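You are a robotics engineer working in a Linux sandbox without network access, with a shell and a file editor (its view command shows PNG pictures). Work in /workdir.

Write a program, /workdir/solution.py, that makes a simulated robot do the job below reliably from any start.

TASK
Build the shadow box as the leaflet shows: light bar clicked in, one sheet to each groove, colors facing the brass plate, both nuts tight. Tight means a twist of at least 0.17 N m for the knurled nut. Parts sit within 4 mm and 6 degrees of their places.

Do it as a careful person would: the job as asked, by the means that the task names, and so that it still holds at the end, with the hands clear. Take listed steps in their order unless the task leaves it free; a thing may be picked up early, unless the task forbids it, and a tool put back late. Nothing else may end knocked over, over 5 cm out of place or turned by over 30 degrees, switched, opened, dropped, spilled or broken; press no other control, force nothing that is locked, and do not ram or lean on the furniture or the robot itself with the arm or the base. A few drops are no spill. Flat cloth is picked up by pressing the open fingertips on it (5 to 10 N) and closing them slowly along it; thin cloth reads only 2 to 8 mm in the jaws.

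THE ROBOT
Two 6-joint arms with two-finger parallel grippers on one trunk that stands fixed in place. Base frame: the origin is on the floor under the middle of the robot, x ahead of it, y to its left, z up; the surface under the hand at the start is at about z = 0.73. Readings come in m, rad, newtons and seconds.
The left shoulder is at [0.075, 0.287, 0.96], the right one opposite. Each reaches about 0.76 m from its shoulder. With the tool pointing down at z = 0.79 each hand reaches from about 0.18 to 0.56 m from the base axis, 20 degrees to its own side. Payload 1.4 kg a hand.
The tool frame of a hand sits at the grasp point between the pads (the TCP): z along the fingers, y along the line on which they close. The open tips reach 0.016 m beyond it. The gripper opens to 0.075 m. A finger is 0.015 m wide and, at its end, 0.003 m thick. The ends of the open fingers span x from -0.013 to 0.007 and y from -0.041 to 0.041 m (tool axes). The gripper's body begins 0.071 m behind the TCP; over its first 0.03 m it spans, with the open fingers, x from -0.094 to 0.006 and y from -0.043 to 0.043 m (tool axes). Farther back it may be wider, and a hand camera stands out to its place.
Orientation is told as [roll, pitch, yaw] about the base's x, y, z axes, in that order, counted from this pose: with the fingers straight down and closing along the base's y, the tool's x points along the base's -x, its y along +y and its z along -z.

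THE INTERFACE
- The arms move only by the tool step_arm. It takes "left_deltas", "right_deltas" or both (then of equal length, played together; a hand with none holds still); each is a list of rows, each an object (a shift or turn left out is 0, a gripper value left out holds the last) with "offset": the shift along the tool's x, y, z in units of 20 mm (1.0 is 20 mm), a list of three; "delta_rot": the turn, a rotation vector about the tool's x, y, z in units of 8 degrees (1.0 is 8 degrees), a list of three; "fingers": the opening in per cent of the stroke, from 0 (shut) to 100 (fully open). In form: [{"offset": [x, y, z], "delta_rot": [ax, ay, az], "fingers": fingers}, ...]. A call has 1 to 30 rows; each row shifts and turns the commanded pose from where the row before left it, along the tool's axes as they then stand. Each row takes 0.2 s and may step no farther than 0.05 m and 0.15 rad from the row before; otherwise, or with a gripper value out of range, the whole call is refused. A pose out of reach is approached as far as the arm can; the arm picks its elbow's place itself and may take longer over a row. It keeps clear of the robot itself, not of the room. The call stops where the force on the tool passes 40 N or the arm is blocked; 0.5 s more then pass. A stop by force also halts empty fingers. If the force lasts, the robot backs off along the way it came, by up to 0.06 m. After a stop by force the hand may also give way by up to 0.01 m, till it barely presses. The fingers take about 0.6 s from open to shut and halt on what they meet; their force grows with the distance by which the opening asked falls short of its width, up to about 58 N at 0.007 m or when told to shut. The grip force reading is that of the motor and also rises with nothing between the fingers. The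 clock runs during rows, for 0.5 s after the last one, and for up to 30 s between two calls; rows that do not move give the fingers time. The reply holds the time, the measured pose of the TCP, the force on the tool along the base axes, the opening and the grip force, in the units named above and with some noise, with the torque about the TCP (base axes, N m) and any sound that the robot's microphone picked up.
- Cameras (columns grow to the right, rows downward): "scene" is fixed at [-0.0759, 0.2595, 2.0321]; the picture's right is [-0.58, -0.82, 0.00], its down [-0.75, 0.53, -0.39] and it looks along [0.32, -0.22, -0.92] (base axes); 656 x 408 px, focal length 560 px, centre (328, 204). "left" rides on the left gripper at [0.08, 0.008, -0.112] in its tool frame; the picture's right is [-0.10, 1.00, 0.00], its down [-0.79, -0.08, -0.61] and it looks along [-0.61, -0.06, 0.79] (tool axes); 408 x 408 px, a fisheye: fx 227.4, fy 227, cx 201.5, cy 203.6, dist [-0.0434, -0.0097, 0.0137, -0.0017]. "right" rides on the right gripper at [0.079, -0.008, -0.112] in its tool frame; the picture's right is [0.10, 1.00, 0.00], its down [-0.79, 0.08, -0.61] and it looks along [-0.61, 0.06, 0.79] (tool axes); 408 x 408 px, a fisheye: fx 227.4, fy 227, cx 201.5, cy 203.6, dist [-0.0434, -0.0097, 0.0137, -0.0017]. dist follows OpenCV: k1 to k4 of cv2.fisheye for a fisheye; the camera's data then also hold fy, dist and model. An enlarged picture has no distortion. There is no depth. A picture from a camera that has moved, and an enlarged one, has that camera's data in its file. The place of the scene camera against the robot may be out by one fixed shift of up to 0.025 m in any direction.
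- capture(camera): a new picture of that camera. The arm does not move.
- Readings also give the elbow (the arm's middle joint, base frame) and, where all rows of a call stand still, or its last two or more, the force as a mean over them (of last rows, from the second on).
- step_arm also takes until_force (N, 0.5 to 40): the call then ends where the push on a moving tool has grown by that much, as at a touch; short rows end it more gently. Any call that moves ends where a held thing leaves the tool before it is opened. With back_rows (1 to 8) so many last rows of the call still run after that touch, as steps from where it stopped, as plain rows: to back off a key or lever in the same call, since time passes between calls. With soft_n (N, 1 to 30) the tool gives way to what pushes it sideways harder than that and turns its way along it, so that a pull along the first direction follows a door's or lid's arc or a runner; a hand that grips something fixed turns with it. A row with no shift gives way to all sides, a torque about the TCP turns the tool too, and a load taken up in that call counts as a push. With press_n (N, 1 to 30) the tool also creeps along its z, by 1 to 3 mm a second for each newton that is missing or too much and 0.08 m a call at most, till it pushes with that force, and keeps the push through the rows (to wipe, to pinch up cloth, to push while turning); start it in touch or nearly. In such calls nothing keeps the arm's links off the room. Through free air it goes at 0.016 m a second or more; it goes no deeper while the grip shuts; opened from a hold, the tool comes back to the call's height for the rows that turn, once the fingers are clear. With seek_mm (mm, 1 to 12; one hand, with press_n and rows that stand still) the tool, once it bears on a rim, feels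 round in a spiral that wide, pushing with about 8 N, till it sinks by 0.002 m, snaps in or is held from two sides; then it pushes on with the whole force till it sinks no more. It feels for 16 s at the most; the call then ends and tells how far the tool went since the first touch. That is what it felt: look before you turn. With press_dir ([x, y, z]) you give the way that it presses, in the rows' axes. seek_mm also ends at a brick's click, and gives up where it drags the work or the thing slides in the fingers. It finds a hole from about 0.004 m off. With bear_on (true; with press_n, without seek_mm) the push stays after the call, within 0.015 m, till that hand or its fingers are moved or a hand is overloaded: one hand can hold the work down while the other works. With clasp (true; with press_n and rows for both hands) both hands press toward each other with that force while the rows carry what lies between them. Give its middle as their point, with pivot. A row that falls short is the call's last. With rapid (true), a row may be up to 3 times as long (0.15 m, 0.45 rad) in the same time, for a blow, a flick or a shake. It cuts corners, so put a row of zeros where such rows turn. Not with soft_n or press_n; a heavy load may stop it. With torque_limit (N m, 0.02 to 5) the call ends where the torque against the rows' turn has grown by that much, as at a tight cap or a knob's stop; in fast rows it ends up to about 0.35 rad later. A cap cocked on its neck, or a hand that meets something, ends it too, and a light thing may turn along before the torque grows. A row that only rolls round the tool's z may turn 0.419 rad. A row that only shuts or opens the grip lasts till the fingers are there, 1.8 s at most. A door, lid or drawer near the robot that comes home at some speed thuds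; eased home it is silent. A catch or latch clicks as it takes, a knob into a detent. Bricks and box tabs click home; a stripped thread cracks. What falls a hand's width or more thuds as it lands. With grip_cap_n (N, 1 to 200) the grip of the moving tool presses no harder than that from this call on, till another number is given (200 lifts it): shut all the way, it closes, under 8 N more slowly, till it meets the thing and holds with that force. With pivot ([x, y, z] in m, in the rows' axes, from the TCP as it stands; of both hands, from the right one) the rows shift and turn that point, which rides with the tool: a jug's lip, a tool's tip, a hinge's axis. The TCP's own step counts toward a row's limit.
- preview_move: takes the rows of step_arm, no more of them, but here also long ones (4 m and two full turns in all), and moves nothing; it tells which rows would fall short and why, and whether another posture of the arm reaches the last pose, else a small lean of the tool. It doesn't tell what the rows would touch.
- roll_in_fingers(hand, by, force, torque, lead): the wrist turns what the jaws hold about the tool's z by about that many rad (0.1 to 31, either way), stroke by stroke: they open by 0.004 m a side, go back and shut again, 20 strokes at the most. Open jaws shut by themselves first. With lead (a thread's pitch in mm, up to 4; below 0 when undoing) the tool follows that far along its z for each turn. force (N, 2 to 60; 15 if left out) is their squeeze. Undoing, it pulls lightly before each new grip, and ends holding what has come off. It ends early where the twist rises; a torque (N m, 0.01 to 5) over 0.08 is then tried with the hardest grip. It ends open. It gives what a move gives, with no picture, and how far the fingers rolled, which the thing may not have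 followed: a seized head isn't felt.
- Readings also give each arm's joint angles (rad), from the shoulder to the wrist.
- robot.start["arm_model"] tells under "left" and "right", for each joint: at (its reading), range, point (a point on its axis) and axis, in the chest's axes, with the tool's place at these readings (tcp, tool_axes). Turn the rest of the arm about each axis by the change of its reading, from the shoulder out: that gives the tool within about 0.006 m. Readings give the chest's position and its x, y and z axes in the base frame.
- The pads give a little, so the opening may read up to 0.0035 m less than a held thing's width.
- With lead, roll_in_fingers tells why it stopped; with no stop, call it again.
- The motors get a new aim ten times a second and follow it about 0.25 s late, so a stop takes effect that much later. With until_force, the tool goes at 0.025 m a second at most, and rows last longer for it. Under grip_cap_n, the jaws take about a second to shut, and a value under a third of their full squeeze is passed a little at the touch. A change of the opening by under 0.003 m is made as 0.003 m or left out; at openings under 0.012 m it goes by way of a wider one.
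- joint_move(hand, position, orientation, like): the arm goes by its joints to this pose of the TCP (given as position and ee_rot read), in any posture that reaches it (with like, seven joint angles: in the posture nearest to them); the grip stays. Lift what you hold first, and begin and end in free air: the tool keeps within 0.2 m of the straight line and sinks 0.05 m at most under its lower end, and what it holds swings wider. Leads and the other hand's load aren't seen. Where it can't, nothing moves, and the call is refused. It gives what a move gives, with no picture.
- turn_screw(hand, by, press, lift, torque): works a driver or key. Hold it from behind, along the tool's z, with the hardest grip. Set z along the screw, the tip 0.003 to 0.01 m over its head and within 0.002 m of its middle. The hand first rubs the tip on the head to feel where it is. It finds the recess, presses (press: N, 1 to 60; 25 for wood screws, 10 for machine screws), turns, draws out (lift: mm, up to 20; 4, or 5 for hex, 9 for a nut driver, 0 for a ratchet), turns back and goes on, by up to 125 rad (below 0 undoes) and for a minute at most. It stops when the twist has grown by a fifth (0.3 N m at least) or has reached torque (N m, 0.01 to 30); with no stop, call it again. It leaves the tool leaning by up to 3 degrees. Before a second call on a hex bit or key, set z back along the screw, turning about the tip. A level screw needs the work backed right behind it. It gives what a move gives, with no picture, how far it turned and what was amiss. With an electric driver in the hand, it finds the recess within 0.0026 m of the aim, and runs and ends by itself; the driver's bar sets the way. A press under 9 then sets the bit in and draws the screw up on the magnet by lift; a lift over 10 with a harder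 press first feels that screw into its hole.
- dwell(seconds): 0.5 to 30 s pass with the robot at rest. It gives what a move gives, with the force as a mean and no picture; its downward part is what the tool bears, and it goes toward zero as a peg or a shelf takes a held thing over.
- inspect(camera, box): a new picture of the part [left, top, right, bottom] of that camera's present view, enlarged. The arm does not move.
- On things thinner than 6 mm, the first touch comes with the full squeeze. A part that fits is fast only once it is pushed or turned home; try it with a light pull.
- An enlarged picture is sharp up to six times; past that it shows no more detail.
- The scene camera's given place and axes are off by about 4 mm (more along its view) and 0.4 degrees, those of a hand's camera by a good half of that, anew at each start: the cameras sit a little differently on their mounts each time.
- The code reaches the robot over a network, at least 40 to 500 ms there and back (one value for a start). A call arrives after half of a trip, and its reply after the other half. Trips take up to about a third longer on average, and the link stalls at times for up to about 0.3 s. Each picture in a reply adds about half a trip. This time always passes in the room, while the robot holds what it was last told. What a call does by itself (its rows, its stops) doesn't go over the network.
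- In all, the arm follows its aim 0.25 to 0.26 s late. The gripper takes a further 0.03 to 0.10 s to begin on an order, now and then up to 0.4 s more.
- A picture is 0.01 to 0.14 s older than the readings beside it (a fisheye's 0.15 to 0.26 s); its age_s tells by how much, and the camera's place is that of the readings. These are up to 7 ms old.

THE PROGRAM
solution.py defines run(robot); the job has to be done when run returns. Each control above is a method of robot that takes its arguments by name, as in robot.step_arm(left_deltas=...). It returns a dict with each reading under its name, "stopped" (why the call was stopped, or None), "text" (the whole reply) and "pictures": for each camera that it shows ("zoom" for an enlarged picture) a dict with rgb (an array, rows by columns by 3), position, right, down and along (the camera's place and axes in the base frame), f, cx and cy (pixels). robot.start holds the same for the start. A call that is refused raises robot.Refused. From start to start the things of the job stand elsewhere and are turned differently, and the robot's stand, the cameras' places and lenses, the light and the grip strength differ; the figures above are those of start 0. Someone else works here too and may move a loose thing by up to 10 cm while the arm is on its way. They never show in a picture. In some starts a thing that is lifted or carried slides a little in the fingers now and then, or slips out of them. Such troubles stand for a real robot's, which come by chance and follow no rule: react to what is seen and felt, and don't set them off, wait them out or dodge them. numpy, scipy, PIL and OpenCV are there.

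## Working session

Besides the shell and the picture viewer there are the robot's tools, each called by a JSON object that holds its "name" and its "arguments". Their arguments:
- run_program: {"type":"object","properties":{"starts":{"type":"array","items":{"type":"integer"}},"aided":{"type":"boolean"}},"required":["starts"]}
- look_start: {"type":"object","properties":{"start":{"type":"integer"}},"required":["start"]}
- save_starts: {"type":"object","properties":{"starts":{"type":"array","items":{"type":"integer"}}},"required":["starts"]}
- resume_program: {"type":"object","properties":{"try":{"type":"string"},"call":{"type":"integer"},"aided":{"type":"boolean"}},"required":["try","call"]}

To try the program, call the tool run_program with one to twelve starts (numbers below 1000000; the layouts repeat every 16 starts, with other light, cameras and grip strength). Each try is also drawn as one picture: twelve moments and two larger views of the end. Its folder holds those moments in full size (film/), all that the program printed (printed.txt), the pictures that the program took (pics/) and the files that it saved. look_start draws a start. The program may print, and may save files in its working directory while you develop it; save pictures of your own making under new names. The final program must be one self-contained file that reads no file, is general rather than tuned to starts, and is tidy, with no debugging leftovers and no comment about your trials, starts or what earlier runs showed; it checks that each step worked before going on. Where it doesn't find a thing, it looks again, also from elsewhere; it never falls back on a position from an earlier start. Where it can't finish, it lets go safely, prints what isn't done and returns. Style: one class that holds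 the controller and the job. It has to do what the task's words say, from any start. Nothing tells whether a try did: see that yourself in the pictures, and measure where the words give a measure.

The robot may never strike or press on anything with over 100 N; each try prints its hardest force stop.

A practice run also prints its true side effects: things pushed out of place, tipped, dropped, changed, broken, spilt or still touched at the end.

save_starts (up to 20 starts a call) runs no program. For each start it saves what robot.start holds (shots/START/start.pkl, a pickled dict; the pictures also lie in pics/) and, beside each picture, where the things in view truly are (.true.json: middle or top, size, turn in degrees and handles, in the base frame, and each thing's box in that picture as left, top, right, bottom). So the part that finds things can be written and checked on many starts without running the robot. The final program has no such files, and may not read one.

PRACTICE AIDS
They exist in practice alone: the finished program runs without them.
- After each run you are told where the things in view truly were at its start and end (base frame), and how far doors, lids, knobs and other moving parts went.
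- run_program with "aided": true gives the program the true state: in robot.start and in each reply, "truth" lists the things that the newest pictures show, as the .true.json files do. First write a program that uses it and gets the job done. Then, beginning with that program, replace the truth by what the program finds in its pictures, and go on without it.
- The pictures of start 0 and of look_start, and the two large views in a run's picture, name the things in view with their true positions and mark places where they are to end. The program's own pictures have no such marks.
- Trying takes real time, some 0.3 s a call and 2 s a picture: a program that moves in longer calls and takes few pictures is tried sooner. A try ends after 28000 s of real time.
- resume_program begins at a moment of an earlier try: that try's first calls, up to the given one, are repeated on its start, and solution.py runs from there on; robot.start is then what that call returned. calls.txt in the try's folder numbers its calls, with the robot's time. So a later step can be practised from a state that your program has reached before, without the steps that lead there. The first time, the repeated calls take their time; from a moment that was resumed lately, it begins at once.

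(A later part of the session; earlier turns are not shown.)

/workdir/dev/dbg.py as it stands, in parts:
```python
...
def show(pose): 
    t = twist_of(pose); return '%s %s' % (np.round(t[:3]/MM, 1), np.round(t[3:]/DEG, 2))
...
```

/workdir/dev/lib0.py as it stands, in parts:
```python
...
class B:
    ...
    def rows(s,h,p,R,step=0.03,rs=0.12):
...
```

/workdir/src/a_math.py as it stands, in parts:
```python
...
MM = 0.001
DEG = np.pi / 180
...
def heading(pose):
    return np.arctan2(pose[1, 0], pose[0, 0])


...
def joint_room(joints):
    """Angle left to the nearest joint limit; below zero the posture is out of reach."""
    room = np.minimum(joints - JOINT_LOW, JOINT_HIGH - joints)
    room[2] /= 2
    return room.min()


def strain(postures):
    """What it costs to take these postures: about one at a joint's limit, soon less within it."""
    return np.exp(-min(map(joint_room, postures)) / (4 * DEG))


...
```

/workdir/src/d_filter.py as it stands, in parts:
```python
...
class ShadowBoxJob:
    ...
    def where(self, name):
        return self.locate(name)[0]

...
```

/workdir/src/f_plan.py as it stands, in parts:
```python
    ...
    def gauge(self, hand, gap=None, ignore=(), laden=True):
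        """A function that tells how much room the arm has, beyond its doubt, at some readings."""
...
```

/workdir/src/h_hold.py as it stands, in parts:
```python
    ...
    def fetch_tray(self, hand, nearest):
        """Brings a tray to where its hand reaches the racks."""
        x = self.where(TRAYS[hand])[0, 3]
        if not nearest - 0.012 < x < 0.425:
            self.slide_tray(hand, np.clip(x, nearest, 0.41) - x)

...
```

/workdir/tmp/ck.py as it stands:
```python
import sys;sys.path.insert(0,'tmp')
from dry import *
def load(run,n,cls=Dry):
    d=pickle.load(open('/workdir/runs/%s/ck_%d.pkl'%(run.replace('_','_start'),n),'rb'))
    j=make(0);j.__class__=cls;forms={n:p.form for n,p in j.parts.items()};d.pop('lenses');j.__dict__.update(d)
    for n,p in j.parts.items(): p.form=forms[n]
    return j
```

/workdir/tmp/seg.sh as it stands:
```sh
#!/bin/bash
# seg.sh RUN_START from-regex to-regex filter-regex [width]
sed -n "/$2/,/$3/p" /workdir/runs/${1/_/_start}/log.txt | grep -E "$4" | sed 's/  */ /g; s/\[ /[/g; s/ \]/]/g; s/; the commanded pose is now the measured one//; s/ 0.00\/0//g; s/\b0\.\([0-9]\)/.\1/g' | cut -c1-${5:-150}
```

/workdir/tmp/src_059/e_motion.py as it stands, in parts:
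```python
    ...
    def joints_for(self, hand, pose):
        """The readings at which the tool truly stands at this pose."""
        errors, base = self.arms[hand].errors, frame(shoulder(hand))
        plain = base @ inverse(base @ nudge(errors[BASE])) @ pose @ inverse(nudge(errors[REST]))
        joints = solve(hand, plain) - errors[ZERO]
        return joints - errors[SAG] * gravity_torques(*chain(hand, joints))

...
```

```bash
cd /workdir; cat src/b_shapes.py; cat dev/dbg.py dev/devjob.py
```

```text
# ---------------------------------------------------------------- shapes (millimetres)

def solid(points, tone=0, edges=True):
    """A convex piece. Its tone tells if its outline is darker (-1) than what lies behind."""
    hull = ConvexHull(np.array(points, float) * MM, qhull_options="Qt")
    piece = SimpleNamespace(hulls=[hull], edges=[])
    for face, other in enumerate(hull.neighbors if edges else []):
        for k in np.flatnonzero(other > face):
            first, second = hull.equations[face, :3], hull.equations[other[k], :3]
            if first @ second < 0.9999:
                ends = hull.points[np.delete(hull.simplices[face], k)]
                piece.edges.append([*ends.ravel(), *first, *second, first @ second > 0.85, tone])
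    return piece


def block(xs, ys, zs, **kind):
    return solid(list(product(xs, ys, zs)), **kind)


def ring(x, y, z, radius, count=24):
    angles = np.arange(count) * 2 * np.pi / count
    return [(x + radius * np.cos(a), y + radius * np.sin(a), z) for a in angles]


def rod(x, y, radius, low, high, count=24, **kind):
    return solid(ring(x, y, low, radius, count) + ring(x, y, high, radius, count), **kind)


def lines(points, normal, closed=True):
    """Edges that lie in a face: the rim of a slot, the border of a print."""
    points = np.array(points, float) * MM
    pairs = list(zip(points, np.roll(points, -1, axis=0)))[:None if closed else -1]
    return SimpleNamespace(hulls=[], edges=[[*a, *b, *normal, *normal, False, 0] for a, b in pairs])


def rectangle(xs, ys, z):
    return lines([(xs[0], ys[0], z), (xs[1], ys[0], z), (xs[1], ys[1], z), (xs[0], ys[1], z)], Z)


def skin(hulls, spacing=9 * MM):
    """Points spread over the faces of convex pieces."""
    points = []
    for a, b, c in np.vstack([hull.points[hull.simplices] for hull in hulls]):
        count = int(1.5 * np.linalg.norm([b - a, c - b, a - c], axis=1).max() / spacing) + 1
        i, j = np.triu_indices(count + 1)
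        points.append(a + np.outer(j, b - a) / count + np.outer(i, c - b) / count)
    points = np.vstack(points)
    spaced = points[np.unique(np.round(points / spacing), axis=0, return_index=True)[1]]
    return np.vstack([spaced] + [hull.points[hull.vertices] for hull in hulls])


def shape(*pieces, width=0, colour=None, fallen=()):
    """Edges to be seen, planes that hide, boxes to keep clear of, and the ways it may rest."""
    hulls = [hull for piece in pieces for hull in piece.hulls]
    corners = np.vstack([hull.points[hull.vertices] for hull in hulls])
    along = Y if np.ptp(corners[:, 1]) > np.ptp(corners[:, 0]) + MM else X
    rests = [spin(along * angle * DEG) for angle in (0, *fallen)]
    rests = [frame(-carry(rest, corners.mean(0)) * (1, 1, 0) * (k > 0)
                   - Z * carry(rest, corners)[:, 2].min()) @ rest for k, rest in enumerate(rests)]
    return SimpleNamespace(edges=np.array([e for piece in pieces for e in piece.edges], float),
                           planes=[np.unique(hull.equations.round(7), axis=0) for hull in hulls],
                           boxes=np.array([(hull.min_bound, hull.max_bound) for hull in hulls]),
                           corners=corners, skin=skin(hulls), along=along, rests=rests,
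                           width=width * MM, colour=colour)


def both(size):
    return -size, size


def plinth_shape():
    plate = [(x, -62.6, z) for x, z in ((-35, 6), (35, 6), (35, 20), (-35, 20))]
    pieces = [block(both(112), both(62), (0, 26), tone=-1),
              rectangle(both(60.4), (30.45, 39.55), 26), lines(plate, -Y)]
    for s in both(1):
        rings = [ring(s * 99, 0, z, radius, 16) for z, radius in ((25, 3), (164.5, 3), (167, 1.5))]
        pieces += [rectangle((s * 71, s * 85.5), both(50.25), 26), solid(np.vstack(rings))]
    return shape(*pieces, width=22.5, colour=WALNUT)


def side_shape():
    body = block(both(7), both(50), (0, 132), tone=-1)
    body.edges = [e for e in body.edges if min(e[0], e[3]) < 0 or min(e[2], e[5]) < MM]
    teeth, grooves = [(7, -50, 132)], []
    for y in np.arange(-3, 4) * 14:
        teeth += [(7, y - 3.8, 132), (-1, y - 3.8, 132), (-1, y + 3.8, 132), (7, y + 3.8, 132)]
        wall = [(3.8, 132), (1.75, 123), (1.75, 17)]
        groove = [(7, y - w, z) for w, z in wall] + [(7, y + w, z) for w, z in wall[::-1]]
        grooves.append(lines(groove, X, closed=False))
    return shape(body, *grooves, lines(teeth + [(7, 50, 132)], Z, closed=False), width=14,
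                 colour=WALNUT, fallen=both(30) + both(90))


def bar_shape():
    places = (np.arange(8) - 3.5) * LAMP_PITCH / MM
    lamps = [rectangle((x - 2.63, x + 2.63), both(2.63), 18.2) for x in places]
    return shape(block(both(60), both(4.3), (0, 18)), *lamps, width=8.6, colour=WHITE, fallen=[90])


def lid_shape():
    holes = [lines(ring(x, 0, 12, 3.5, 12), Z) for x in both(99)]
    return shape(block(both(112), both(62), (0, 12), tone=-1), rod(0, 0, 11, 24, 36, edges=False),
                 *holes, width=22, colour=WALNUT)


def nut_shape():
    return shape(rod(0, 0, 11.2, 4, 14), rod(0, 0, 6.5, 0, 5, 12),
                 lines(ring(0, 0, 14, 3.3, 12), Z), width=22.4, colour=BRASS, fallen=[90])


def tray_shape(sheet_racks, side_racks=()):
    pieces = []
    for s in both(1):
        for inset in (0, 3.8):
            pieces += [lines([(s * (130 - inset), y, 12) for y in both(152)], Z, closed=False),
                       lines([(x, s * (160 - inset), 12) for x in both(122)], Z, closed=False)]
        pieces += [block((s * 130, s * 126), both(160), (0, 12), edges=False),
                   block(both(130), (s * 160, s * 156), (0, 12), edges=False)]
        for x, y in sheet_racks:
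            pieces.append(block((x - 55, x + 55), (y + s * 1.8, y + s * 8.2), (5, 24)))
        for x, y in side_racks:
            pieces.append(block((x + s * 8, x + s * 14.3), (y - 35, y + 35), (5, 21)))
    return shape(block(both(126), both(156), (0, 5), edges=False), *pieces, width=3.8)


@lru_cache(maxsize=None)
def hand_shape(gap):
    """Fingers, rails, motor and camera in the tool frame, for an opening in millimetres."""
    pieces = [block((-95, 8), both(44), (-95, -62), edges=False),
              rod(-44, 0, 30, -200, -93, 8, edges=False),
              block((-14, 72), both(13), (-127, -116), edges=False)]
    sections = [(16, -4.5, 3), (-10, -30, 8), (-32, -52, 19), (-53, -97, 31), (-68, -97, 31)]
    for s, pair in product(both(1), zip(sections, sections[1:])):
        pieces.append(solid([(x, s * (gap / 2 + y), z) for z, back, thick in pair
                             for x in (back, 7) for y in (0, thick)], edges=False))
    for s, ends in product(both(1), FINGER_OUTLINE):
        pieces.append(lines([(x, s * (gap / 2 + y), z) for x, y, z in ends], X, closed=False))
    return shape(*pieces, block((72, 104), both(20), (-137, -105), edges=False))


def edge_pinches(half, highest, yaw=0):
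    """Grasps of a plate by its faces, along its foot and its upright edges."""
    spots = [(s * (half - 12), z, 90 * s) for s in both(1) for z in np.linspace(12, highest, 4)]
    spots += [(x, 12, 180) for x in (12 - half, 0, half - 12)]
    return [spot(yaw=yaw) @ spot(x * MM, 0, z * MM) @ spin(Y * (angle + skew) * DEG)
            @ pinch(0 * Z, way)
            for x, z, angle in spots for skew in (-50, -25, 0, 25, 50) for way in (0, np.pi)]


def room_between(first, second, pose):
    """The least gap between two shapes, the second at a pose in the frame of the first."""
    return min((carry(motion, form.skin) @ planes[:, :3].T + planes[:, 3]).max(1).min()
               for form, other, motion in ((second, first, pose), (first, second, inverse(pose)))
               for planes in other.planes)


FINGER_OUTLINE = [((7, 1, 15.1), (7, 2.6, 15.1)), ((7, 3.35, 12), (7, 6, -3)),
                  ((-4.1, 0, 16), (-19.9, 0, -3))]
LAMP_PITCH = 14.3 * MM
WALNUT, BRASS, WHITE, PAPER = (108, 79, 65), (220, 190, 80), (300, 295, 270), (200, 195, 185)
PAPER_RACKS = [(-38, y) for y in (-124, -62, 0, 62, 124)]
SIDE_RACKS = [(95, -75), (95, 75)]
WOOD_RACKS = [(0, 78), (0, 128)]
PLINTH, SIDE, BAR, LID, NUT = plinth_shape(), side_shape(), bar_shape(), lid_shape(), nut_shape()
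SHEET = shape(block(both(76.4), both(1.2), (0, 112)), width=2.4, fallen=(90, 80, 65, 40))
# A sheet stands only where it was put, but it may fall flat across the racks.
SHEET.rests[0] = lifted(SHEET.rests[1], 19 * MM)
SHEET_BORDER = MM * np.array([(x, -1.2, z) for x in range(-70, 71, 10) for z in range(67, 108, 10)
                              if abs(x) == 70 or z == 107])
# The sheets with their colours, in the order of their grooves from the back.
SHEETS = {"back board": (190, 160, 55), "moon": (105, 135, 165), "fir": (75, 118, 85),
          "squirrel": (115, 60, 55), "cat": (172, 105, 60), "rabbit": (45, 45, 45),
          "front pane": PAPER}
TRAYS = {"left": "paper tray", "right": "wood tray"}
RACKED = {"left": list(SHEETS)[1:-1], "right": ["back board", "front pane"]}
NUTS = {"left": "left nut", "right": "right nut"}
BASES = ["paper tray", "wood tray", "plinth"]
LOOSE = {"lid": LID, "light bar": BAR, "right nut": NUT, "left nut": NUT}
PAPER_TRAY, WOOD_TRAY = tray_shape(PAPER_RACKS, SIDE_RACKS), tray_shape(WOOD_RACKS)
TABLE, TRAY_FLOOR, LID_TOP, SHELF_FRONT = 0.73, 5 * MM, 152 * MM, 0.16
# The shelf that the arms stand on, and their shoulders.
TRUNK = shape(block((-300, SHELF_FRONT / MM), both(440), (790, 875)),
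              *[rod(60, y, 55, 875, 1000, 8) for y in both(300)])
# Boxes to keep clear of: the table, the shelf, the robot's back and its chest.
FURNITURE = [[(-1, -2, 0), (2, 2, TABLE)], TRUNK.boxes[0],
             [(-0.3, -0.2, 0), (0.02, 0.2, 2)], [(-0.3, -0.12, 0), (0.07, 0.12, 2)]]
# The leaning leaflet as a flight of steps, measured from midway between the trays.
LEAFLET = np.array([[(0.225 + 0.035 * k, -0.33, 0), (0.5, 0.3, 0.8 + 0.067 * k)] for k in range(4)])

np.set_printoptions(precision=2, suppress=True, linewidth=200)
def overlay(job, picture, fit=None, names=None, sc=2):
    im = cv2.resize(picture['rgb'][..., ::-1], None, fx=sc, fy=sc, interpolation=cv2.INTER_CUBIC)
    if fit is not None and hasattr(fit, 'marks'): m = fit.marks; hits = m.hits
    else:
        m = job.marks_on(picture, names); job.lay(picture, m); hits = np.ones(len(m.own))
    for p, h in zip(m.pixels, hits):
        cv2.circle(im, (int(p[0]*sc*16-8), int(p[1]*sc*16-8)), 7*sc, (0, 255, 0) if h > .4 else (0, 0, 255), -1, cv2.LINE_AA, 4)
    return im
def sheet(ims, name, n=4):
    ims = list(ims); ims += [ims[0]*0]*(-len(ims) % n)
    cv2.imwrite(name, np.vstack([np.hstack(ims[i:i+n]) for i in range(0, len(ims), n)]))
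def show(pose): 
    t = twist_of(pose); return '%s %s' % (np.round(t[:3]/MM, 1), np.round(t[3:]/DEG, 2))
def true_poses(truth):
    T = {}
    for t in truth:
        n = {'shadow box plinth': 'plinth', 'paper-cut tray': 'paper tray', 'woodwork tray': 'wood tray', 'grooved side': 'side', 'knurled nut': 'nut', 'shadow box lid': 'lid'}.get(t['name'], t['name'].replace(' paper-cut', ''))
        if 'foot_top_z' in t: T.setdefault(n, []).append(spot(*t['centre'][:2], t['foot_top_z'][0], t['yaw']*DEG) @ (BAR.rests[1] if n == 'light bar' and t.get('tilt', 0) > 45 else np.eye(4)))
    return T
def form_of(n):
    return PAPER_TRAY if n == 'paper tray' else WOOD_TRAY if n == 'wood tray' else dict(plinth=PLINTH, side=SIDE, nut=NUT, lid=LID, bar=BAR).get(n.split()[-1], SHEET)
def seed_truth(job, truth):
    T = true_poses(truth)
    for n in ['plinth', 'paper tray', 'wood tray', 'lid', 'light bar']: job.put(n, T[n][0], spread(1, 1, .2, yaw=.5), form=form_of(n))
    for n, p in zip(('left side', 'right side'), sorted(T['side'], key=lambda p: p[0, 3])): job.put(n, inverse(job.where('paper tray')) @ p, spread(1, 1, .2, .2, .5, .5), 'paper tray', SIDE)
    for n, p in zip(('right nut', 'left nut'), T['nut']): job.put(n, p, spread(1, 1, .2), form=NUT)
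    for h in HANDS:
        for n in RACKED[h]: job.put(n, inverse(job.where(TRAYS[h])) @ T[n][0], spread(1, 2, .3, 2, .1, .5), TRAYS[h], SHEET)
    job.middle = np.mean([job.where(t)[:3, 3] for t in TRAYS.values()], axis=0); x, y, _ = job.middle
    job.furniture += [box + (x, y, 0) for box in LEAFLET]; job.missing = set()
    for n in LOOSE: job.attach(n, 'wood tray', spread(1, 1, .2, yaw=.5))

import pickle, time, traceback, base64, zlib, re
LOG = open('log.txt', 'w'); REC = open('rec.pkl', 'wb')
def say(*a): print(*a, file=LOG, flush=True)
class Counted:
    fuse = None
    def __init__(self, robot, n=0): self.r = robot; self.n = n; self.start = robot.start; self.Refused = robot.Refused; self.t = 0; self.truth = []; self.known = {}; self.watch(robot.start)
    def watch(self, r):
        if not r.get('truth'): return
        self.truth = r['truth']; T = {}
        for t in r['truth']: T.setdefault(t['name'], []).append(np.r_[np.array(t['centre']) / MM, t.get('yaw', 0), t.get('tilt', 0)])
        for n, ps in T.items():
            old = self.known.setdefault(n, [])
            for p in ps:
                if not any(np.linalg.norm((p - q)[:3]) < 6 and abs(p - q)[4] < 4 for q in old[-40:] if len(ps) > 1 or 'nut' in n or 'side' in n or q is old[-1]):
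                    if old: say('   truth#%d %s %s' % (self.n, n, np.round(p).astype(int)))
                    old.append(p)
    def __getattr__(self, name):
        f = getattr(self.r, name)
        def call(**k):
            self.n += 1
            key = self.fuse and self.fuse[0] + '_deltas'
            if name == 'step_arm' and key in k and 'offset' in k[key][0]:
                rows = k[key]
                if self.fuse[1] < len(rows):
                    i, w = self.fuse[1:]; self.fuse = None; rows = rows[:i + 3][:28]; rows[min(i, len(rows) - 1)]['fingers'] = w
                    r = f(**{key: rows + [{}, {}]}); self.n += 1; r = f(**{key: [{'fingers': 0}]}); self.t = r['t']; say('   #%d DROPPED' % self.n)
                    return dict(r, text='out of reach')
                self.fuse[1] -= len(rows)
            r = f(**k); self.t = r.get('t', self.t)
            extra = [l for l in r['text'].split('\n') if l.strip() and not re.match(r'(t:|left_|right_|chest|left joints|right joints|picture|camera|head pan|stops so far)', l)]
            if name not in ('inspect', 'capture') and extra: say('   #%d %s: %s' % (self.n, name, ' | '.join(extra)[:600]))
            self.watch(r)
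            return r
        return call
class Dev(ShadowBoxJob):
    clicked = False; missing = set(); done = 0; aims = None; tag = 'start'; shots = 0
    def __init__(self, robot, ck=None):
        if ck is None: super().__init__(Counted(robot)); return
        d = pickle.loads(zlib.decompress(base64.b64decode(ck)))
        self.robot = Counted(robot, d.pop('calls')); self.__dict__.update(d); self.shots = 0
        for n, p in self.parts.items(): p.form = form_of(n); p.origin = getattr(p, 'origin', None)
        if isinstance(self.furniture, dict): self.furniture = FURNITURE + [box + (*self.middle[:2], 0) for box in LEAFLET]
        for h, racks in zip(HANDS, (PAPER_RACKS, WOOD_RACKS)):
            for n in RACKED[h]:
                p = self.parts[n]
                if not hasattr(p, 'rack'): p.rack = min([spot(*np.array(r) * MM, TRAY_FLOOR) for r in racks], key=lambda r: np.linalg.norm((self.where(TRAYS[h]) @ r - self.where(n))[:2, 3])), TRAYS[h]
        for a in self.arms.values(): a.push = getattr(a, 'push', 0 * Z); a.anchor = getattr(a, 'anchor', a.read[:3, 3])
        self.note(robot.start) if 'left_position' in robot.start else None
    def check(self, tag):
        d = {k: v for k, v in self.__dict__.items() if k not in ('robot', 'parts', 'reply', 'lenses')}
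        d['parts'] = {n: SimpleNamespace(**{**vars(p), 'form': None}) for n, p in self.parts.items()}
        d['lenses'] = {n: dict(l, rgb=np.zeros(l['rgb'].shape[:2], bool)) for n, l in self.lenses.items()}
        d['calls'] = self.robot.n
        pickle.dump(d, open('ck_%d.pkl' % self.robot.n, 'wb')); say('== %s: checkpoint %d t=%.0f cpu=%.0f' % (tag, self.robot.n, self.robot.t, time.process_time()))
    def steps(self):
        def wrapped(title, step):
            def f():
                self.tag = title.split(' the ')[-1]; self.aims = None
                try: step()
                except Setback as e: say('!! %s: %s @%s' % (self.tag, e, '>'.join(l.name for l in traceback.extract_tb(e.__traceback__)[1:]))); self.peek(); raise
                self.done += 1; self.peek(False); self.check(title)
            return f
        return [(t, wrapped(t, s)) for t, s in super().steps()][self.done:STOP]
    def take_over(self, hand, name, *a):
        super().take_over(hand, name, *a)
        if DROPS.get(name): k = DROPS[name].pop(0); self.robot.fuse = k and [hand, k, (self.arms[hand].gap + .006) / .075 * 100]
    def peek(self, tell=True):
        if PEEK:
            self.robot.capture(camera='scene'); T = true_poses(self.robot.truth); out = []
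            for n in self.things().keys() - HANDS.keys():
                ps = T.get(n) or T.get(n.split()[-1])
                if ps:
                    d = min((p - self.where(n) for p in ps), key=lambda d: np.linalg.norm(d[:3, 3]))[:3, 3] / MM
                    if np.linalg.norm(d) > 14: out.append('%s %s' % (n, np.round(d)))
            if out and tell: say('   ?? model off:', *out)
    def recover(self, lost):
        self.check('before recovery %s' % (lost,)); self.aims = None
        try: super().recover(lost)
        except Setback as e: say('!! recovery: %s' % e); raise
    def develop(self, hand, picture):
        self.shots += 1
        pickle.dump(dict(number=self.shots - 1, cam=hand, pic=dict(picture, rgb=cv2.imencode('.png', picture['rgb'])[1]), tag=self.tag, r={k: v for k, v in self.reply.items() if k not in ('pictures', 'text', 'truth')}, truth=self.robot.truth, call=self.robot.n, state=self.snapshot()), REC); REC.flush()
        return dict(super().develop(hand, picture), number=self.shots - 1)
    def match(self, picture, names):
        f = super().match(picture, names); f.number = picture['number']; f.names = names; self.tried.append(f)
        pickle.dump(dict(fit=picture['number'], names=names, q=f.quality, px=f.marks.pixels if f.count else None, hits=f.marks.hits if f.count else None), REC)
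        return f
    tried = []
    def pick_out(self, hand, name, *a):
        Dev.tried = []; Dev.bests = []; r = super().pick_out(hand, name, *a); p = r.start[1][name] @ nudge(r.change[self.parts[name].index:][:6]) if r else np.eye(4)
        say(' pick[%d] %s %s %s' % (r.number if r else -1, hand, name, 'at %s %.0f' % (np.round(p[:3, 3] / MM), heading(p) / DEG) if r and r.likeness > LIKELY else 'NONE'), *['%.2f' % f.likeness for f in self.bests], 'ev %.0f' % r.evidence if r else ''); return r
    def back_in_rack(self, hand, name): r = super().back_in_rack(hand, name); f = self.tried[-1]; say(' pick rack[%d] %s %s q%.2f first %.2f' % (f.number, name, r, f.quality, f.first)); return r
    bests = []
    def either_way(self, *a): f = super().either_way(*a); self.bests.append(f); return f
    def find_front(self, hand, name):
        super().find_front(hand, name); say(' front[%d] %s %s' % (self.shots - 1, name, heading(self.where(name)) // DEG), *['%.0f/%.2f' % (f.evidence, f.likeness) for f in self.tried[-2:]])
    def see(self, picture, *names, **k):
        h = picture['hand']; before = {n: inverse(self.where(h)) @ self.where(n) for n in names[:2]}; Dev.tried = []
        r = super().see(picture, *names, **k); f = max(self.tried, key=lambda f: f.quality)
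        say(' see[%d] %s q%s n%d s%.1f%s' % (picture['number'], h, '/'.join('%.2f' % f.quality for f in self.tried), f.count, f.surprise, '' if r else ' FAIL'),
            '; '.join('%s %s' % (n, show(inverse(before[n]) @ inverse(self.where(h)) @ self.where(n))) for n in before), ' '.join('%.2f/%d' % (f.marks.hits[f.marks.part == k].sum() / max(1, (f.marks.part == k).sum()), (f.marks.part == k).sum()) for k in range(len(names))) if f.count and len(names) > 1 else '')
        if self.aims and r: say('      rel', show(inverse(self.where('plinth') @ self.aims[1]) @ self.where(self.aims[0])))
        return r
    def bring(self, hand, name, place, *a): self.aims = name, place; super().bring(hand, name, place, *a)
    def off_place(self, name, place): say('   off', name, show(inverse(self.where('plinth') @ place) @ self.where(name))); return super().off_place(name, place)
    def sort_sheets(self, hand):
        super().sort_sheets(hand); say(' sorted', [(n, round(self.parts[n].pose[1, 3] / MM)) for n in RACKED[hand]])
    def stroke(self, hand, name, yaws, *a):
        r = super().stroke(hand, name, yaws, *a); say(' stroke', name, round((yaws[0] - yaws[-1]) / DEG), 'turned %.0f' % (r[0] / DEG), r[1], 'h %.1f' % (self.parts[name].pose[2, 3] / MM - 152), [(t['centre'][2], t['yaw']) for t in self.robot.truth if 'nut' in t['name'] or 'lid' in t['name']]); return r
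    def watch(self, hand, *a):
        r = super().watch(hand, *a); say(' watch', hand, r, round(heading(self.where(hand) @ frame(rotation=DOWN)) / DEG)); return r
    def grip(self, hand, gap, **k):
        g = super().grip(hand, gap, **k); say(' grip %s %.1f -> %.1f (%.0f N)' % (hand, gap / MM, g / MM, self.reply[hand + '_grip_force'])); return g
    def play(self, hand, path, *a, **k):
        try: super().play(hand, path, *a, **k)
        finally:
            arm = self.arms[hand]
            say(' move#%d %s rows %d at %s lag %s F %s Tz %.2f gap %.1f' % (self.robot.n, hand, len(path), np.round(self.where(hand)[:3, 3] / MM).astype(int), np.round(self.err(hand, self.true_tool(hand, arm.wish)[0]), 1), arm.force, self.reply[hand + '_torque'][2], arm.gap / MM))
    def snapshot(self):
        return dict(mount={h: a.mount for h, a in self.arms.items()}, cov=self.covariance.astype(np.float32), errors={h: a.errors.copy() for h, a in self.arms.items()},
            parts={n: (p.index, p.pose.copy(), p.parent) for n, p in self.parts.items()}, furniture=self.furniture, missing=set(self.missing))
    def err(self, hand, pose):
        a = self.where(hand); return np.r_[(a[:3, 3] - pose[:3, 3]) / MM, twist_of(a @ inverse(pose))[3:] / DEG]
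def P(p, yaw=0, tilt=0, lean=0): return frame(p, pointing(yaw * DEG, tilt * DEG, lean * DEG))
CK = None; STOP = None; DROPS = {}; PEEK = True
def body(j): j.run()
def run(robot):
    j = Dev(robot, CK)
    try: body(j)
    except Exception: tb = traceback.format_exc().split('\n'); say('!! ERROR', ' '.join([l.split()[-1] for l in tb if 'File' in l] + tb[-2:])); print(tb[-2]); j.check('fail')
    REC.flush(); say('end t=%.0f' % j.robot.t)
```

```bash
cd /workdir; cat > tmp/t12.py <<'E'
import sys;sys.path.insert(0,'/workdir/tmp')
from ck import *
def explain(j,hand,options,gap,ignore):
    cl=j.gauge(hand,gap,ignore,laden=False);rows=[]
    for k,(cost,poses) in enumerate(options):
        q=[j.joints_for(hand,p) for p in poses]
        rows.append((cost%1e4+strain(q)+sum(np.exp(-cl(x)/.002) for x in q),cost>1e4-1,k,np.round(poses[1][:2,3]/MM),round(heading(poses[1])/DEG),'room',[round(joint_room(x)/DEG) for x in q],'clear',[round(cl(x)/MM) for x in q]))
    for r in sorted(rows,key=lambda r:r[0])[:12]: print('%.1f'%r[0],*r[1:])
class E(Dry):
    def best_pose(self,hand,options,gap=None,ignore=(),spare=0):
        explain(self,hand,options,gap,ignore);raise SystemExit
j=load(sys.argv[1],int(sys.argv[2]),E);j.stage='x';j.out=[]
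print(show(j.where('wood tray')),show(j.where('plinth')),j.middle)
for n in j.load('wood tray'): print(n, show(j.parts[n].pose))
j.fetch_tray('right',0)
E
python3 tmp/t12.py 066_84 101; grep -E '^!!|^==' runs/066_start84/log.txt | cut -c1-200
```

```text
[ 497.2 -299.4  729.8] [  0.     0.   -88.72] [357.2  -1.6 730. ] [ -0.    -0.   -90.03] [0.49 0.   0.73]
back board [-0. 78.  5.] [ 0. -0.  0.]
front pane [  0. 128.   5.] [-0.  0. -0.]
lid [  2.4 -87.4   5.1] [ -0.     0.   179.75]
light bar [ 2.3 19.8  5.1] [ -0.    -0.   179.88]
right nut [-111.4   34.5    5. ] [ -0.    -0.   124.51]
left nut [103.7  19.2   5. ] [ -0.    -0.   136.63]
1.5 True 0 [ 339. -303.] 91 room [21, 20, 15, 10] clear [23, 0, 4, 4]
1.5 True 1 [ 339. -303.] -89 room [21, 20, 14, 9] clear [23, 0, 4, 4]
1.7 True 5 [ 339. -273.] -89 room [21, 20, 15, 10] clear [23, 0, 4, 4]
1.7 True 4 [ 339. -273.] 91 room [20, 20, 14, 9] clear [23, 0, 4, 4]
1.8 True 8 [ 340. -333.] 91 room [22, 21, 16, 11] clear [23, 0, 4, 4]
1.9 True 13 [ 338. -247.] -89 room [22, 21, 16, 12] clear [23, 0, 4, 4]
1.9 True 9 [ 340. -333.] -89 room [20, 19, 14, 9] clear [23, 0, 4, 4]
1.9 True 12 [ 338. -247.] 91 room [20, 19, 14, 9] clear [23, 0, 4, 4]
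2.1 True 16 [ 340. -359.] 91 room [23, 22, 17, 12] clear [23, -1, 4, 4]
2.2 True 21 [ 337. -213.] -89 room [24, 23, 18, 14] clear [6, 0, 4, 4]
2.2 True 17 [ 340. -359.] -89 room [20, 20, 14, 9] clear [23, -1, 4, 4]
2.6 True 24 [ 341. -393.] 91 room [25, 24, 19, 14] clear [23, -1, 4, 4]
== find the parts: checkpoint 76 t=95 cpu=18
== turn the plinth: checkpoint 101 t=133 cpu=20
!! light bar: the right arm does not reach there @fit_bar>fetch_tray>slide_tray>drag>take_hold>travel>posture
== before recovery (): checkpoint 104 t=142 cpu=22
!! light bar: the right arm does not reach there @fit_bar>fetch_tray>slide_tray>drag>take_hold>travel>posture
== before recovery (): checkpoint 108 t=145 cpu=22
!! light bar: the right arm does not reach there @fit_bar>fetch_tray>slide_tray>drag>take_hold>travel>posture
== before recovery (): checkpoint 112 t=148 cpu=22
!! light bar: the right arm does not reach there @fit_bar>fetch_tray>slide_tray>drag>take_hold>travel>posture
== before recovery (): checkpoint 116 t=151 cpu=22
!! light bar: the right arm does not reach there @fit_bar>fetch_tray>slide_tray>drag>take_hold>travel>posture
```

```bash
cd /workdir; tmp/seg.sh 066_89 'slide in the rabbit' xxx 'truth|!!|move|pick|see|grip' 170 | head -70
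```

```text
 move#501 left rows 22 at [209 440 1020] lag [-1.4 -.3 -.1 -.3 -.1 .2] F [.7 .6 .8] Tz .00 gap 6.9
 grip right 20.0 -> 20.5 (0 N)
 move#503 right rows 21 at [392 -299 886] lag [-.4 -1. .5 -.2 .3 -.1] F [-2.5 .5 .2] Tz -.01 gap 20.5
 see[181] right q0.75 n172 s1.1 front pane [-.9 2.7 .5] [.34 .06 -.01] 
 move#505 right rows 7 at [394 -297 873] lag [.7 1.1 .1 .1 -.4 .1] F [.3 -.6 .1] Tz .03 gap 20.5
 see[182] right q0.74/.75 n173 s0.4 front pane [.2 -.1 .1] [-.02 .03 -.12] 
 move#507 right rows 8 at [392 -298 850] lag [-.5 -.2 -.2 -.1 .1 .1] F [.3 -.1 .5] Tz -.01 gap 20.5
 grip right .0 -> 1.4 (56 N)
 move#509 right rows 1 at [393 -298 850] lag [-.1 .3 .2 0. .1 0.] F [-.2 -.2 -.5] Tz -.05 gap 1.4
 move#510 right rows 15 at [392 -298 903] lag [0. 0. 0. 0. 0. 0.] F [-2.4 -.2 -1.3] Tz -.01 gap .0
!! front pane: the right arm has stopped: stopped in row 5 (right hand): the held thing left the tool @fit_sheet>take>rise>glide>play>play
 move#512 left rows 1 at [209 440 1019] lag [.5 .3 -.1 -0. -.2 -.1] F [.1 -.6 -.1] Tz .00 gap 6.9
 move#513 right rows 1 at [393 -298 903] lag [-0. -.1 -0. -0. 0. 0.] F [-.8 -.4 -.7] Tz .02 gap .0
 move#514 right rows 6 at [393 -297 922] lag [.1 .4 -1.3 -0. -.1 .1] F [-.2 .1 -1.6] Tz -.05 gap .0
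 move#515 right rows 12 at [410 -270 960] lag [-.2 -.2 0. .2 .4 .2] F [-2.1 -.2 -.2] Tz -.01 gap .0
 grip right .0 -> .0 (38 N)
 pick rack[183] front pane True q0.88 first .90
 grip right 20.0 -> 20.0 (0 N)
 move#519 right rows 13 at [396 -300 886] lag [0. -1.1 .9 -.3 -.2 -0.] F [2.2 .2 -.4] Tz -.03 gap 20.0
 see[184] right q0.71/.72 n175 s0.4 front pane [.7 1. .1] [.09 .06 -.15] 
 move#521 right rows 7 at [395 -301 872] lag [-1.1 -.2 -.3 -0. -0. -.2] F [-.2 -.1 .1] Tz -.03 gap 20.0
 see[185] right q0.71/.73 n176 s0.4 front pane [-.1 .1 .1] [-.06 .01 -.12] 
 move#523 right rows 8 at [396 -300 851] lag [.5 .6 .8 -.1 -.1 .1] F [1.3 1.5 .3] Tz .01 gap 20.0
 grip right .0 -> 1.4 (56 N)
 move#525 right rows 1 at [395 -299 851] lag [-.3 .9 -.1 0. .1 .2] F [-.5 -.4 .9] Tz .00 gap 1.4
 truth#526 front pane [405 -287 897 -90 1]
 truth#526 shadow box lid [245 -286 847 -90 4]
 truth#526 knurled nut [455 -400 851 -17 4]
 truth#526 knurled nut [352 -388 843 90 4]
 truth#526 woodwork tray [328 -286 842 -90 4]
 move#526 right rows 15 at [409 -298 957] lag [13.5 1.4 -15.2 -.1 -1.5 .4] F [.5 -.5 -9.8] Tz -.06 gap 1.8
!! front pane: something holds the right arm back @fit_sheet>take>rise>glide>play>play
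 move#528 left rows 1 at [210 440 1020] lag [.1 .1 0. .1 0. -.1] F [-.6 -.4 -.7] Tz .03 gap 6.9
 truth#529 front pane [423 -287 893 -90 4]
 truth#529 shadow box lid [265 -287 835 -90 7]
 truth#529 knurled nut [476 -399 849 -16 7]
 truth#529 knurled nut [373 -387 836 90 7]
 truth#529 woodwork tray [349 -287 834 -90 7]
 move#529 right rows 1 at [423 -298 953] lag [14.7 -0. -4.4 .1 -2.8 .5] F [-1. .3 -6.7] Tz -.02 gap 1.8
 truth#530 shadow box plinth [248 87 813 -96 0]
 truth#530 grooved side [255 165 805 -96 0]
 truth#530 grooved side [240 11 805 85 2]
 truth#530 rabbit paper-cut [220 92 813 -96 0]
 truth#530 cat paper-cut [233 90 813 -96 0]
 truth#530 squirrel paper-cut [248 89 813 -96 0]
 truth#530 fir paper-cut [262 88 813 -96 0]
 truth#530 moon paper-cut [276 86 813 -96 0]
 truth#530 front pane [306 -55 972 -95 53]
 truth#530 back board [289 85 813 -96 0]
 truth#530 shadow box lid [204 -131 843 -89 50]
 truth#530 knurled nut [256 -19 823 154 125]
 truth#530 knurled nut [276 -19 829 -118 50]
 truth#530 woodwork tray [282 -114 895 -89 50]
 truth#530 paper-cut tray [332 322 742 -96 0]
 move#530 right rows 20 at [278 -33 1018] lag [32. -25. -2.8 -6.9 -7.2 -1.] F [4.9 -5.1 -3.7] Tz .17 gap 6.0
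 grip left 75.0 -> 74.7 (0 N)
 truth#532 woodwork tray [284 -116 889 -87 47]
 move#533 left rows 30 at [182 113 969] lag [-.1 .4 1.4 -0. -.5 -.7] F [.1 -1. .6] Tz .05 gap 74.7
!! front pane: the front pane has slipped from the fingers @fit_sheet>bring>bring>sight_load
 move#535 left rows 1 at [183 114 969] lag [.4 .6 .3 0. -.2 .1] F [.2 -.6 0.] Tz .03 gap 74.7
 truth#536 front pane [311 -55 966 -97 54]
 truth#536 shadow box lid [206 -134 834 -85 43]
 truth#536 knurled nut [275 -20 825 -117 43]
 truth#536 woodwork tray [288 -120 881 -85 43]
 move#536 right rows 1 at [287 -28 1012] lag [9.3 -.5 -4.9 -1.3 -1.6 .6] F [2. -2.5 -6.7] Tz .29 gap 4.6
 truth#537 shadow box lid [206 -136 827 -83 37]
 truth#537 knurled nut [251 -20 826 167 121]
 truth#537 knurled nut [272 -20 829 -116 37]
 truth#537 woodwork tray [290 -125 870 -83 37]
 move#537 left rows 28 at [210 440 1019] lag [-.4 .1 -1.1 0. -.3 .2] F [-.7 -.7 -1.4] Tz .04 gap 74.7
```

```bash
cd /workdir; grep -H -E '^!!.*(holds the .* back|left the tool).*take>rise' runs/0[3-6]*_start*/log.txt | sed 's/runs\///; s/\/log.txt//; s/the [a-z]* arm has stopped: stopped in//' | cut -c1-150
```

```text
039_start28:!! left side:  row 6 (left hand): the held thing left the tool; the commanded pose is now the measured one @fit_side>take_side>take>rise>g
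039_start28:!! right nut:  row 2 (right hand): the held thing left the tool; the commanded pose is now the measured one @start_nut>take_nut>take>rise>
046_start47:!! left side:  row 7 (left hand): the held thing left the tool; the commanded pose is now the measured one @fit_side>take_to>take>rise>gli
048_start13:!! left side:  row 6 (left hand): the held thing left the tool; the commanded pose is now the measured one @fit_side>take_to>take>rise>gli
048_start8:!! right side:  row 7 (right hand): the held thing left the tool; the commanded pose is now the measured one @fit_side>take_to>take>rise>gl
048_start8:!! left side:  row 5 (left hand): the held thing left the tool; the commanded pose is now the measured one @fit_side>take_to>take>rise>glid
054_start61:!! left nut:  row 7 (right hand): the held thing left the tool; the commanded pose is now the measured one @start_nut>take_to>take>rise>gl
059_start67:!! left side:  row 5 (left hand): the held thing left the tool; the commanded pose is now the measured one @fit_side>take_to>take>rise>gli
059_start68:!! back board:  row 5 (right hand): the held thing left the tool; the commanded pose is now the measured one @fit_sheet>take>rise>glide>pl
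059_start69:!! cat: something holds the left arm back @fit_sheet>take>rise>glide>play>play
066_start87:!! right nut:  row 5 (right hand): the held thing left the tool; the commanded pose is now the measured one @start_nut>take_to>take>rise>g
066_start89:!! front pane:  row 5 (right hand): the held thing left the tool; the commanded pose is now the measured one @fit_sheet>take>rise>glide>pl
066_start89:!! front pane: something holds the right arm back @fit_sheet>take>rise>glide>play>play
```

```bash
cd /workdir; ls -d runs/*_start69; for d in runs/*_start69; do grep -n -E '^!!|DROPPED|rack\[' $d/log.txt | cut -c1-140; done; sed -n 1,60p src/d_filter.py
```

```text
runs/059_start69
345:   #262 DROPPED
347:!! moon: the left arm has stopped: out of reach @fit_sheet>take>rise>glide>play>play
444:   #336 DROPPED
446:!! fir: the left arm has stopped: out of reach @fit_sheet>take>rise>glide>play>play
601:!! cat: something holds the left arm back @fit_sheet>take>rise>glide>play>play
656:!! rabbit: the rabbit is not where it was @fit_sheet>take>take_hold
668:!! rabbit: the rabbit is not where it was @fit_sheet>take>take_hold
690:!! rabbit: the rabbit is not where it was @fit_sheet>take>set_right>take_up>take_hold
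713:!! rabbit: the left arm does not reach there @fit_sheet>take>set_right>take_up>take_hold>glide>posture
728:!! rabbit: the rabbit is not where it was @fit_sheet>take>set_right>take_up>take_hold

# ---------------------------------------------------------------- the job

# An arm's errors: joint zeros, sag per N m, its base, its camera's mount, and what is left.
ZERO, SAG, BASE, MOUNT, REST = (slice(6 * k, 6 * k + 6) for k in range(5))
REST_SPREAD = np.repeat([0.7 * MM, 0.2 * DEG], 3)
ARM_SPREAD = np.r_[np.array([1, 1, 1, 2.5, 2.5, 2.5]) * DEG,
                   np.array([0.01, 0.1, 0.15, 0.6, 0.6, 0.01]) * DEG,
                   np.repeat([5 * MM, 0.6 * DEG], 3),
                   np.repeat([2 * MM, 0.25 * DEG], 3),
                   REST_SPREAD]
ARM_STRAY = ARM_SPREAD * np.repeat([0.1, 0.1, 0.1, 0, 2], 6)
# What makes an arm lag its aim, in the order of lag_terms.
OFFSET, WEIGHT = slice(6, 12), slice(14, 15)
LAG_SPREAD = np.r_[np.full(6, 0.3), np.repeat([1.5 * MM, 0.25 * DEG], 3), 0.04, 0.04, 0.5]
LAG_DRIFT = np.r_[np.full(6, 0.02), np.repeat([0.5 * MM, 0.1 * DEG], 3), 0.005, 0.005, 0.02]
# The shares of a shape's edges that a picture has to show: to follow it, and to find it anew.
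FOUND, LIKELY, SURE, CLEAR = 0.48, 0.56, 0.7, 0.75
# A nut's pitch, the twist that makes it tight, what the joints add to that, and the push on it.
PITCH, TIGHT, WRIST_FRICTION, BEARING = 1 * MM, 0.17, 0.16, 10
AIM_SCATTER = np.repeat([0.5 * MM, 0.13 * DEG], 3)


def spread(x=0.05, y=0.05, z=0.05, roll=0.02, pitch=0.02, yaw=0.02):
    """Standard deviations of a pose, from millimetres and degrees."""
    return np.array([x * MM, y * MM, z * MM, roll * DEG, pitch * DEG, yaw * DEG])


class Setback(Exception):
    """A step has not worked; lost names the parts that may not be where they are thought to be."""

    def __init__(self, message, *lost):
        super().__init__(message)
        self.lost = lost


class ShadowBoxJob:
    def __init__(self, robot):
        self.robot = robot
        self.rng = np.random.default_rng(0)
        self.parts = {}
        self.furniture = list(FURNITURE)
        self.slid, self.clicked = dict.fromkeys(HANDS, 0.0), False
        self.arms = {hand: SimpleNamespace(index=30 * k, errors=np.zeros(30), joints=None)
                     for k, hand in enumerate(HANDS)}
        self.covariance = np.diag(np.tile(ARM_SPREAD, 2) ** 2)
        self.note(robot.start)
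        self.lenses = {hand: robot.start["pictures"][hand] for hand in HANDS}
        for hand, arm in self.arms.items():
            arm.mount = inverse(arm.read) @ self.given_camera(self.lenses[hand])
            self.stand(arm)
            arm.lag, arm.trust = np.r_[np.ones(6), np.zeros(9)], np.diag(LAG_SPREAD ** 2)
        self.list_parts()

    # ------------------------------------------------------------ the model of the scene

    def list_parts(self):
        """Enters all parts, with the place where the search for each is to begin."""
        self.put("plinth", spot(0.38, 0, TABLE), spread(), form=PLINTH)
        for hand, form, racks in zip(HANDS, (PAPER_TRAY, WOOD_TRAY), (PAPER_RACKS, WOOD_RACKS)):
```

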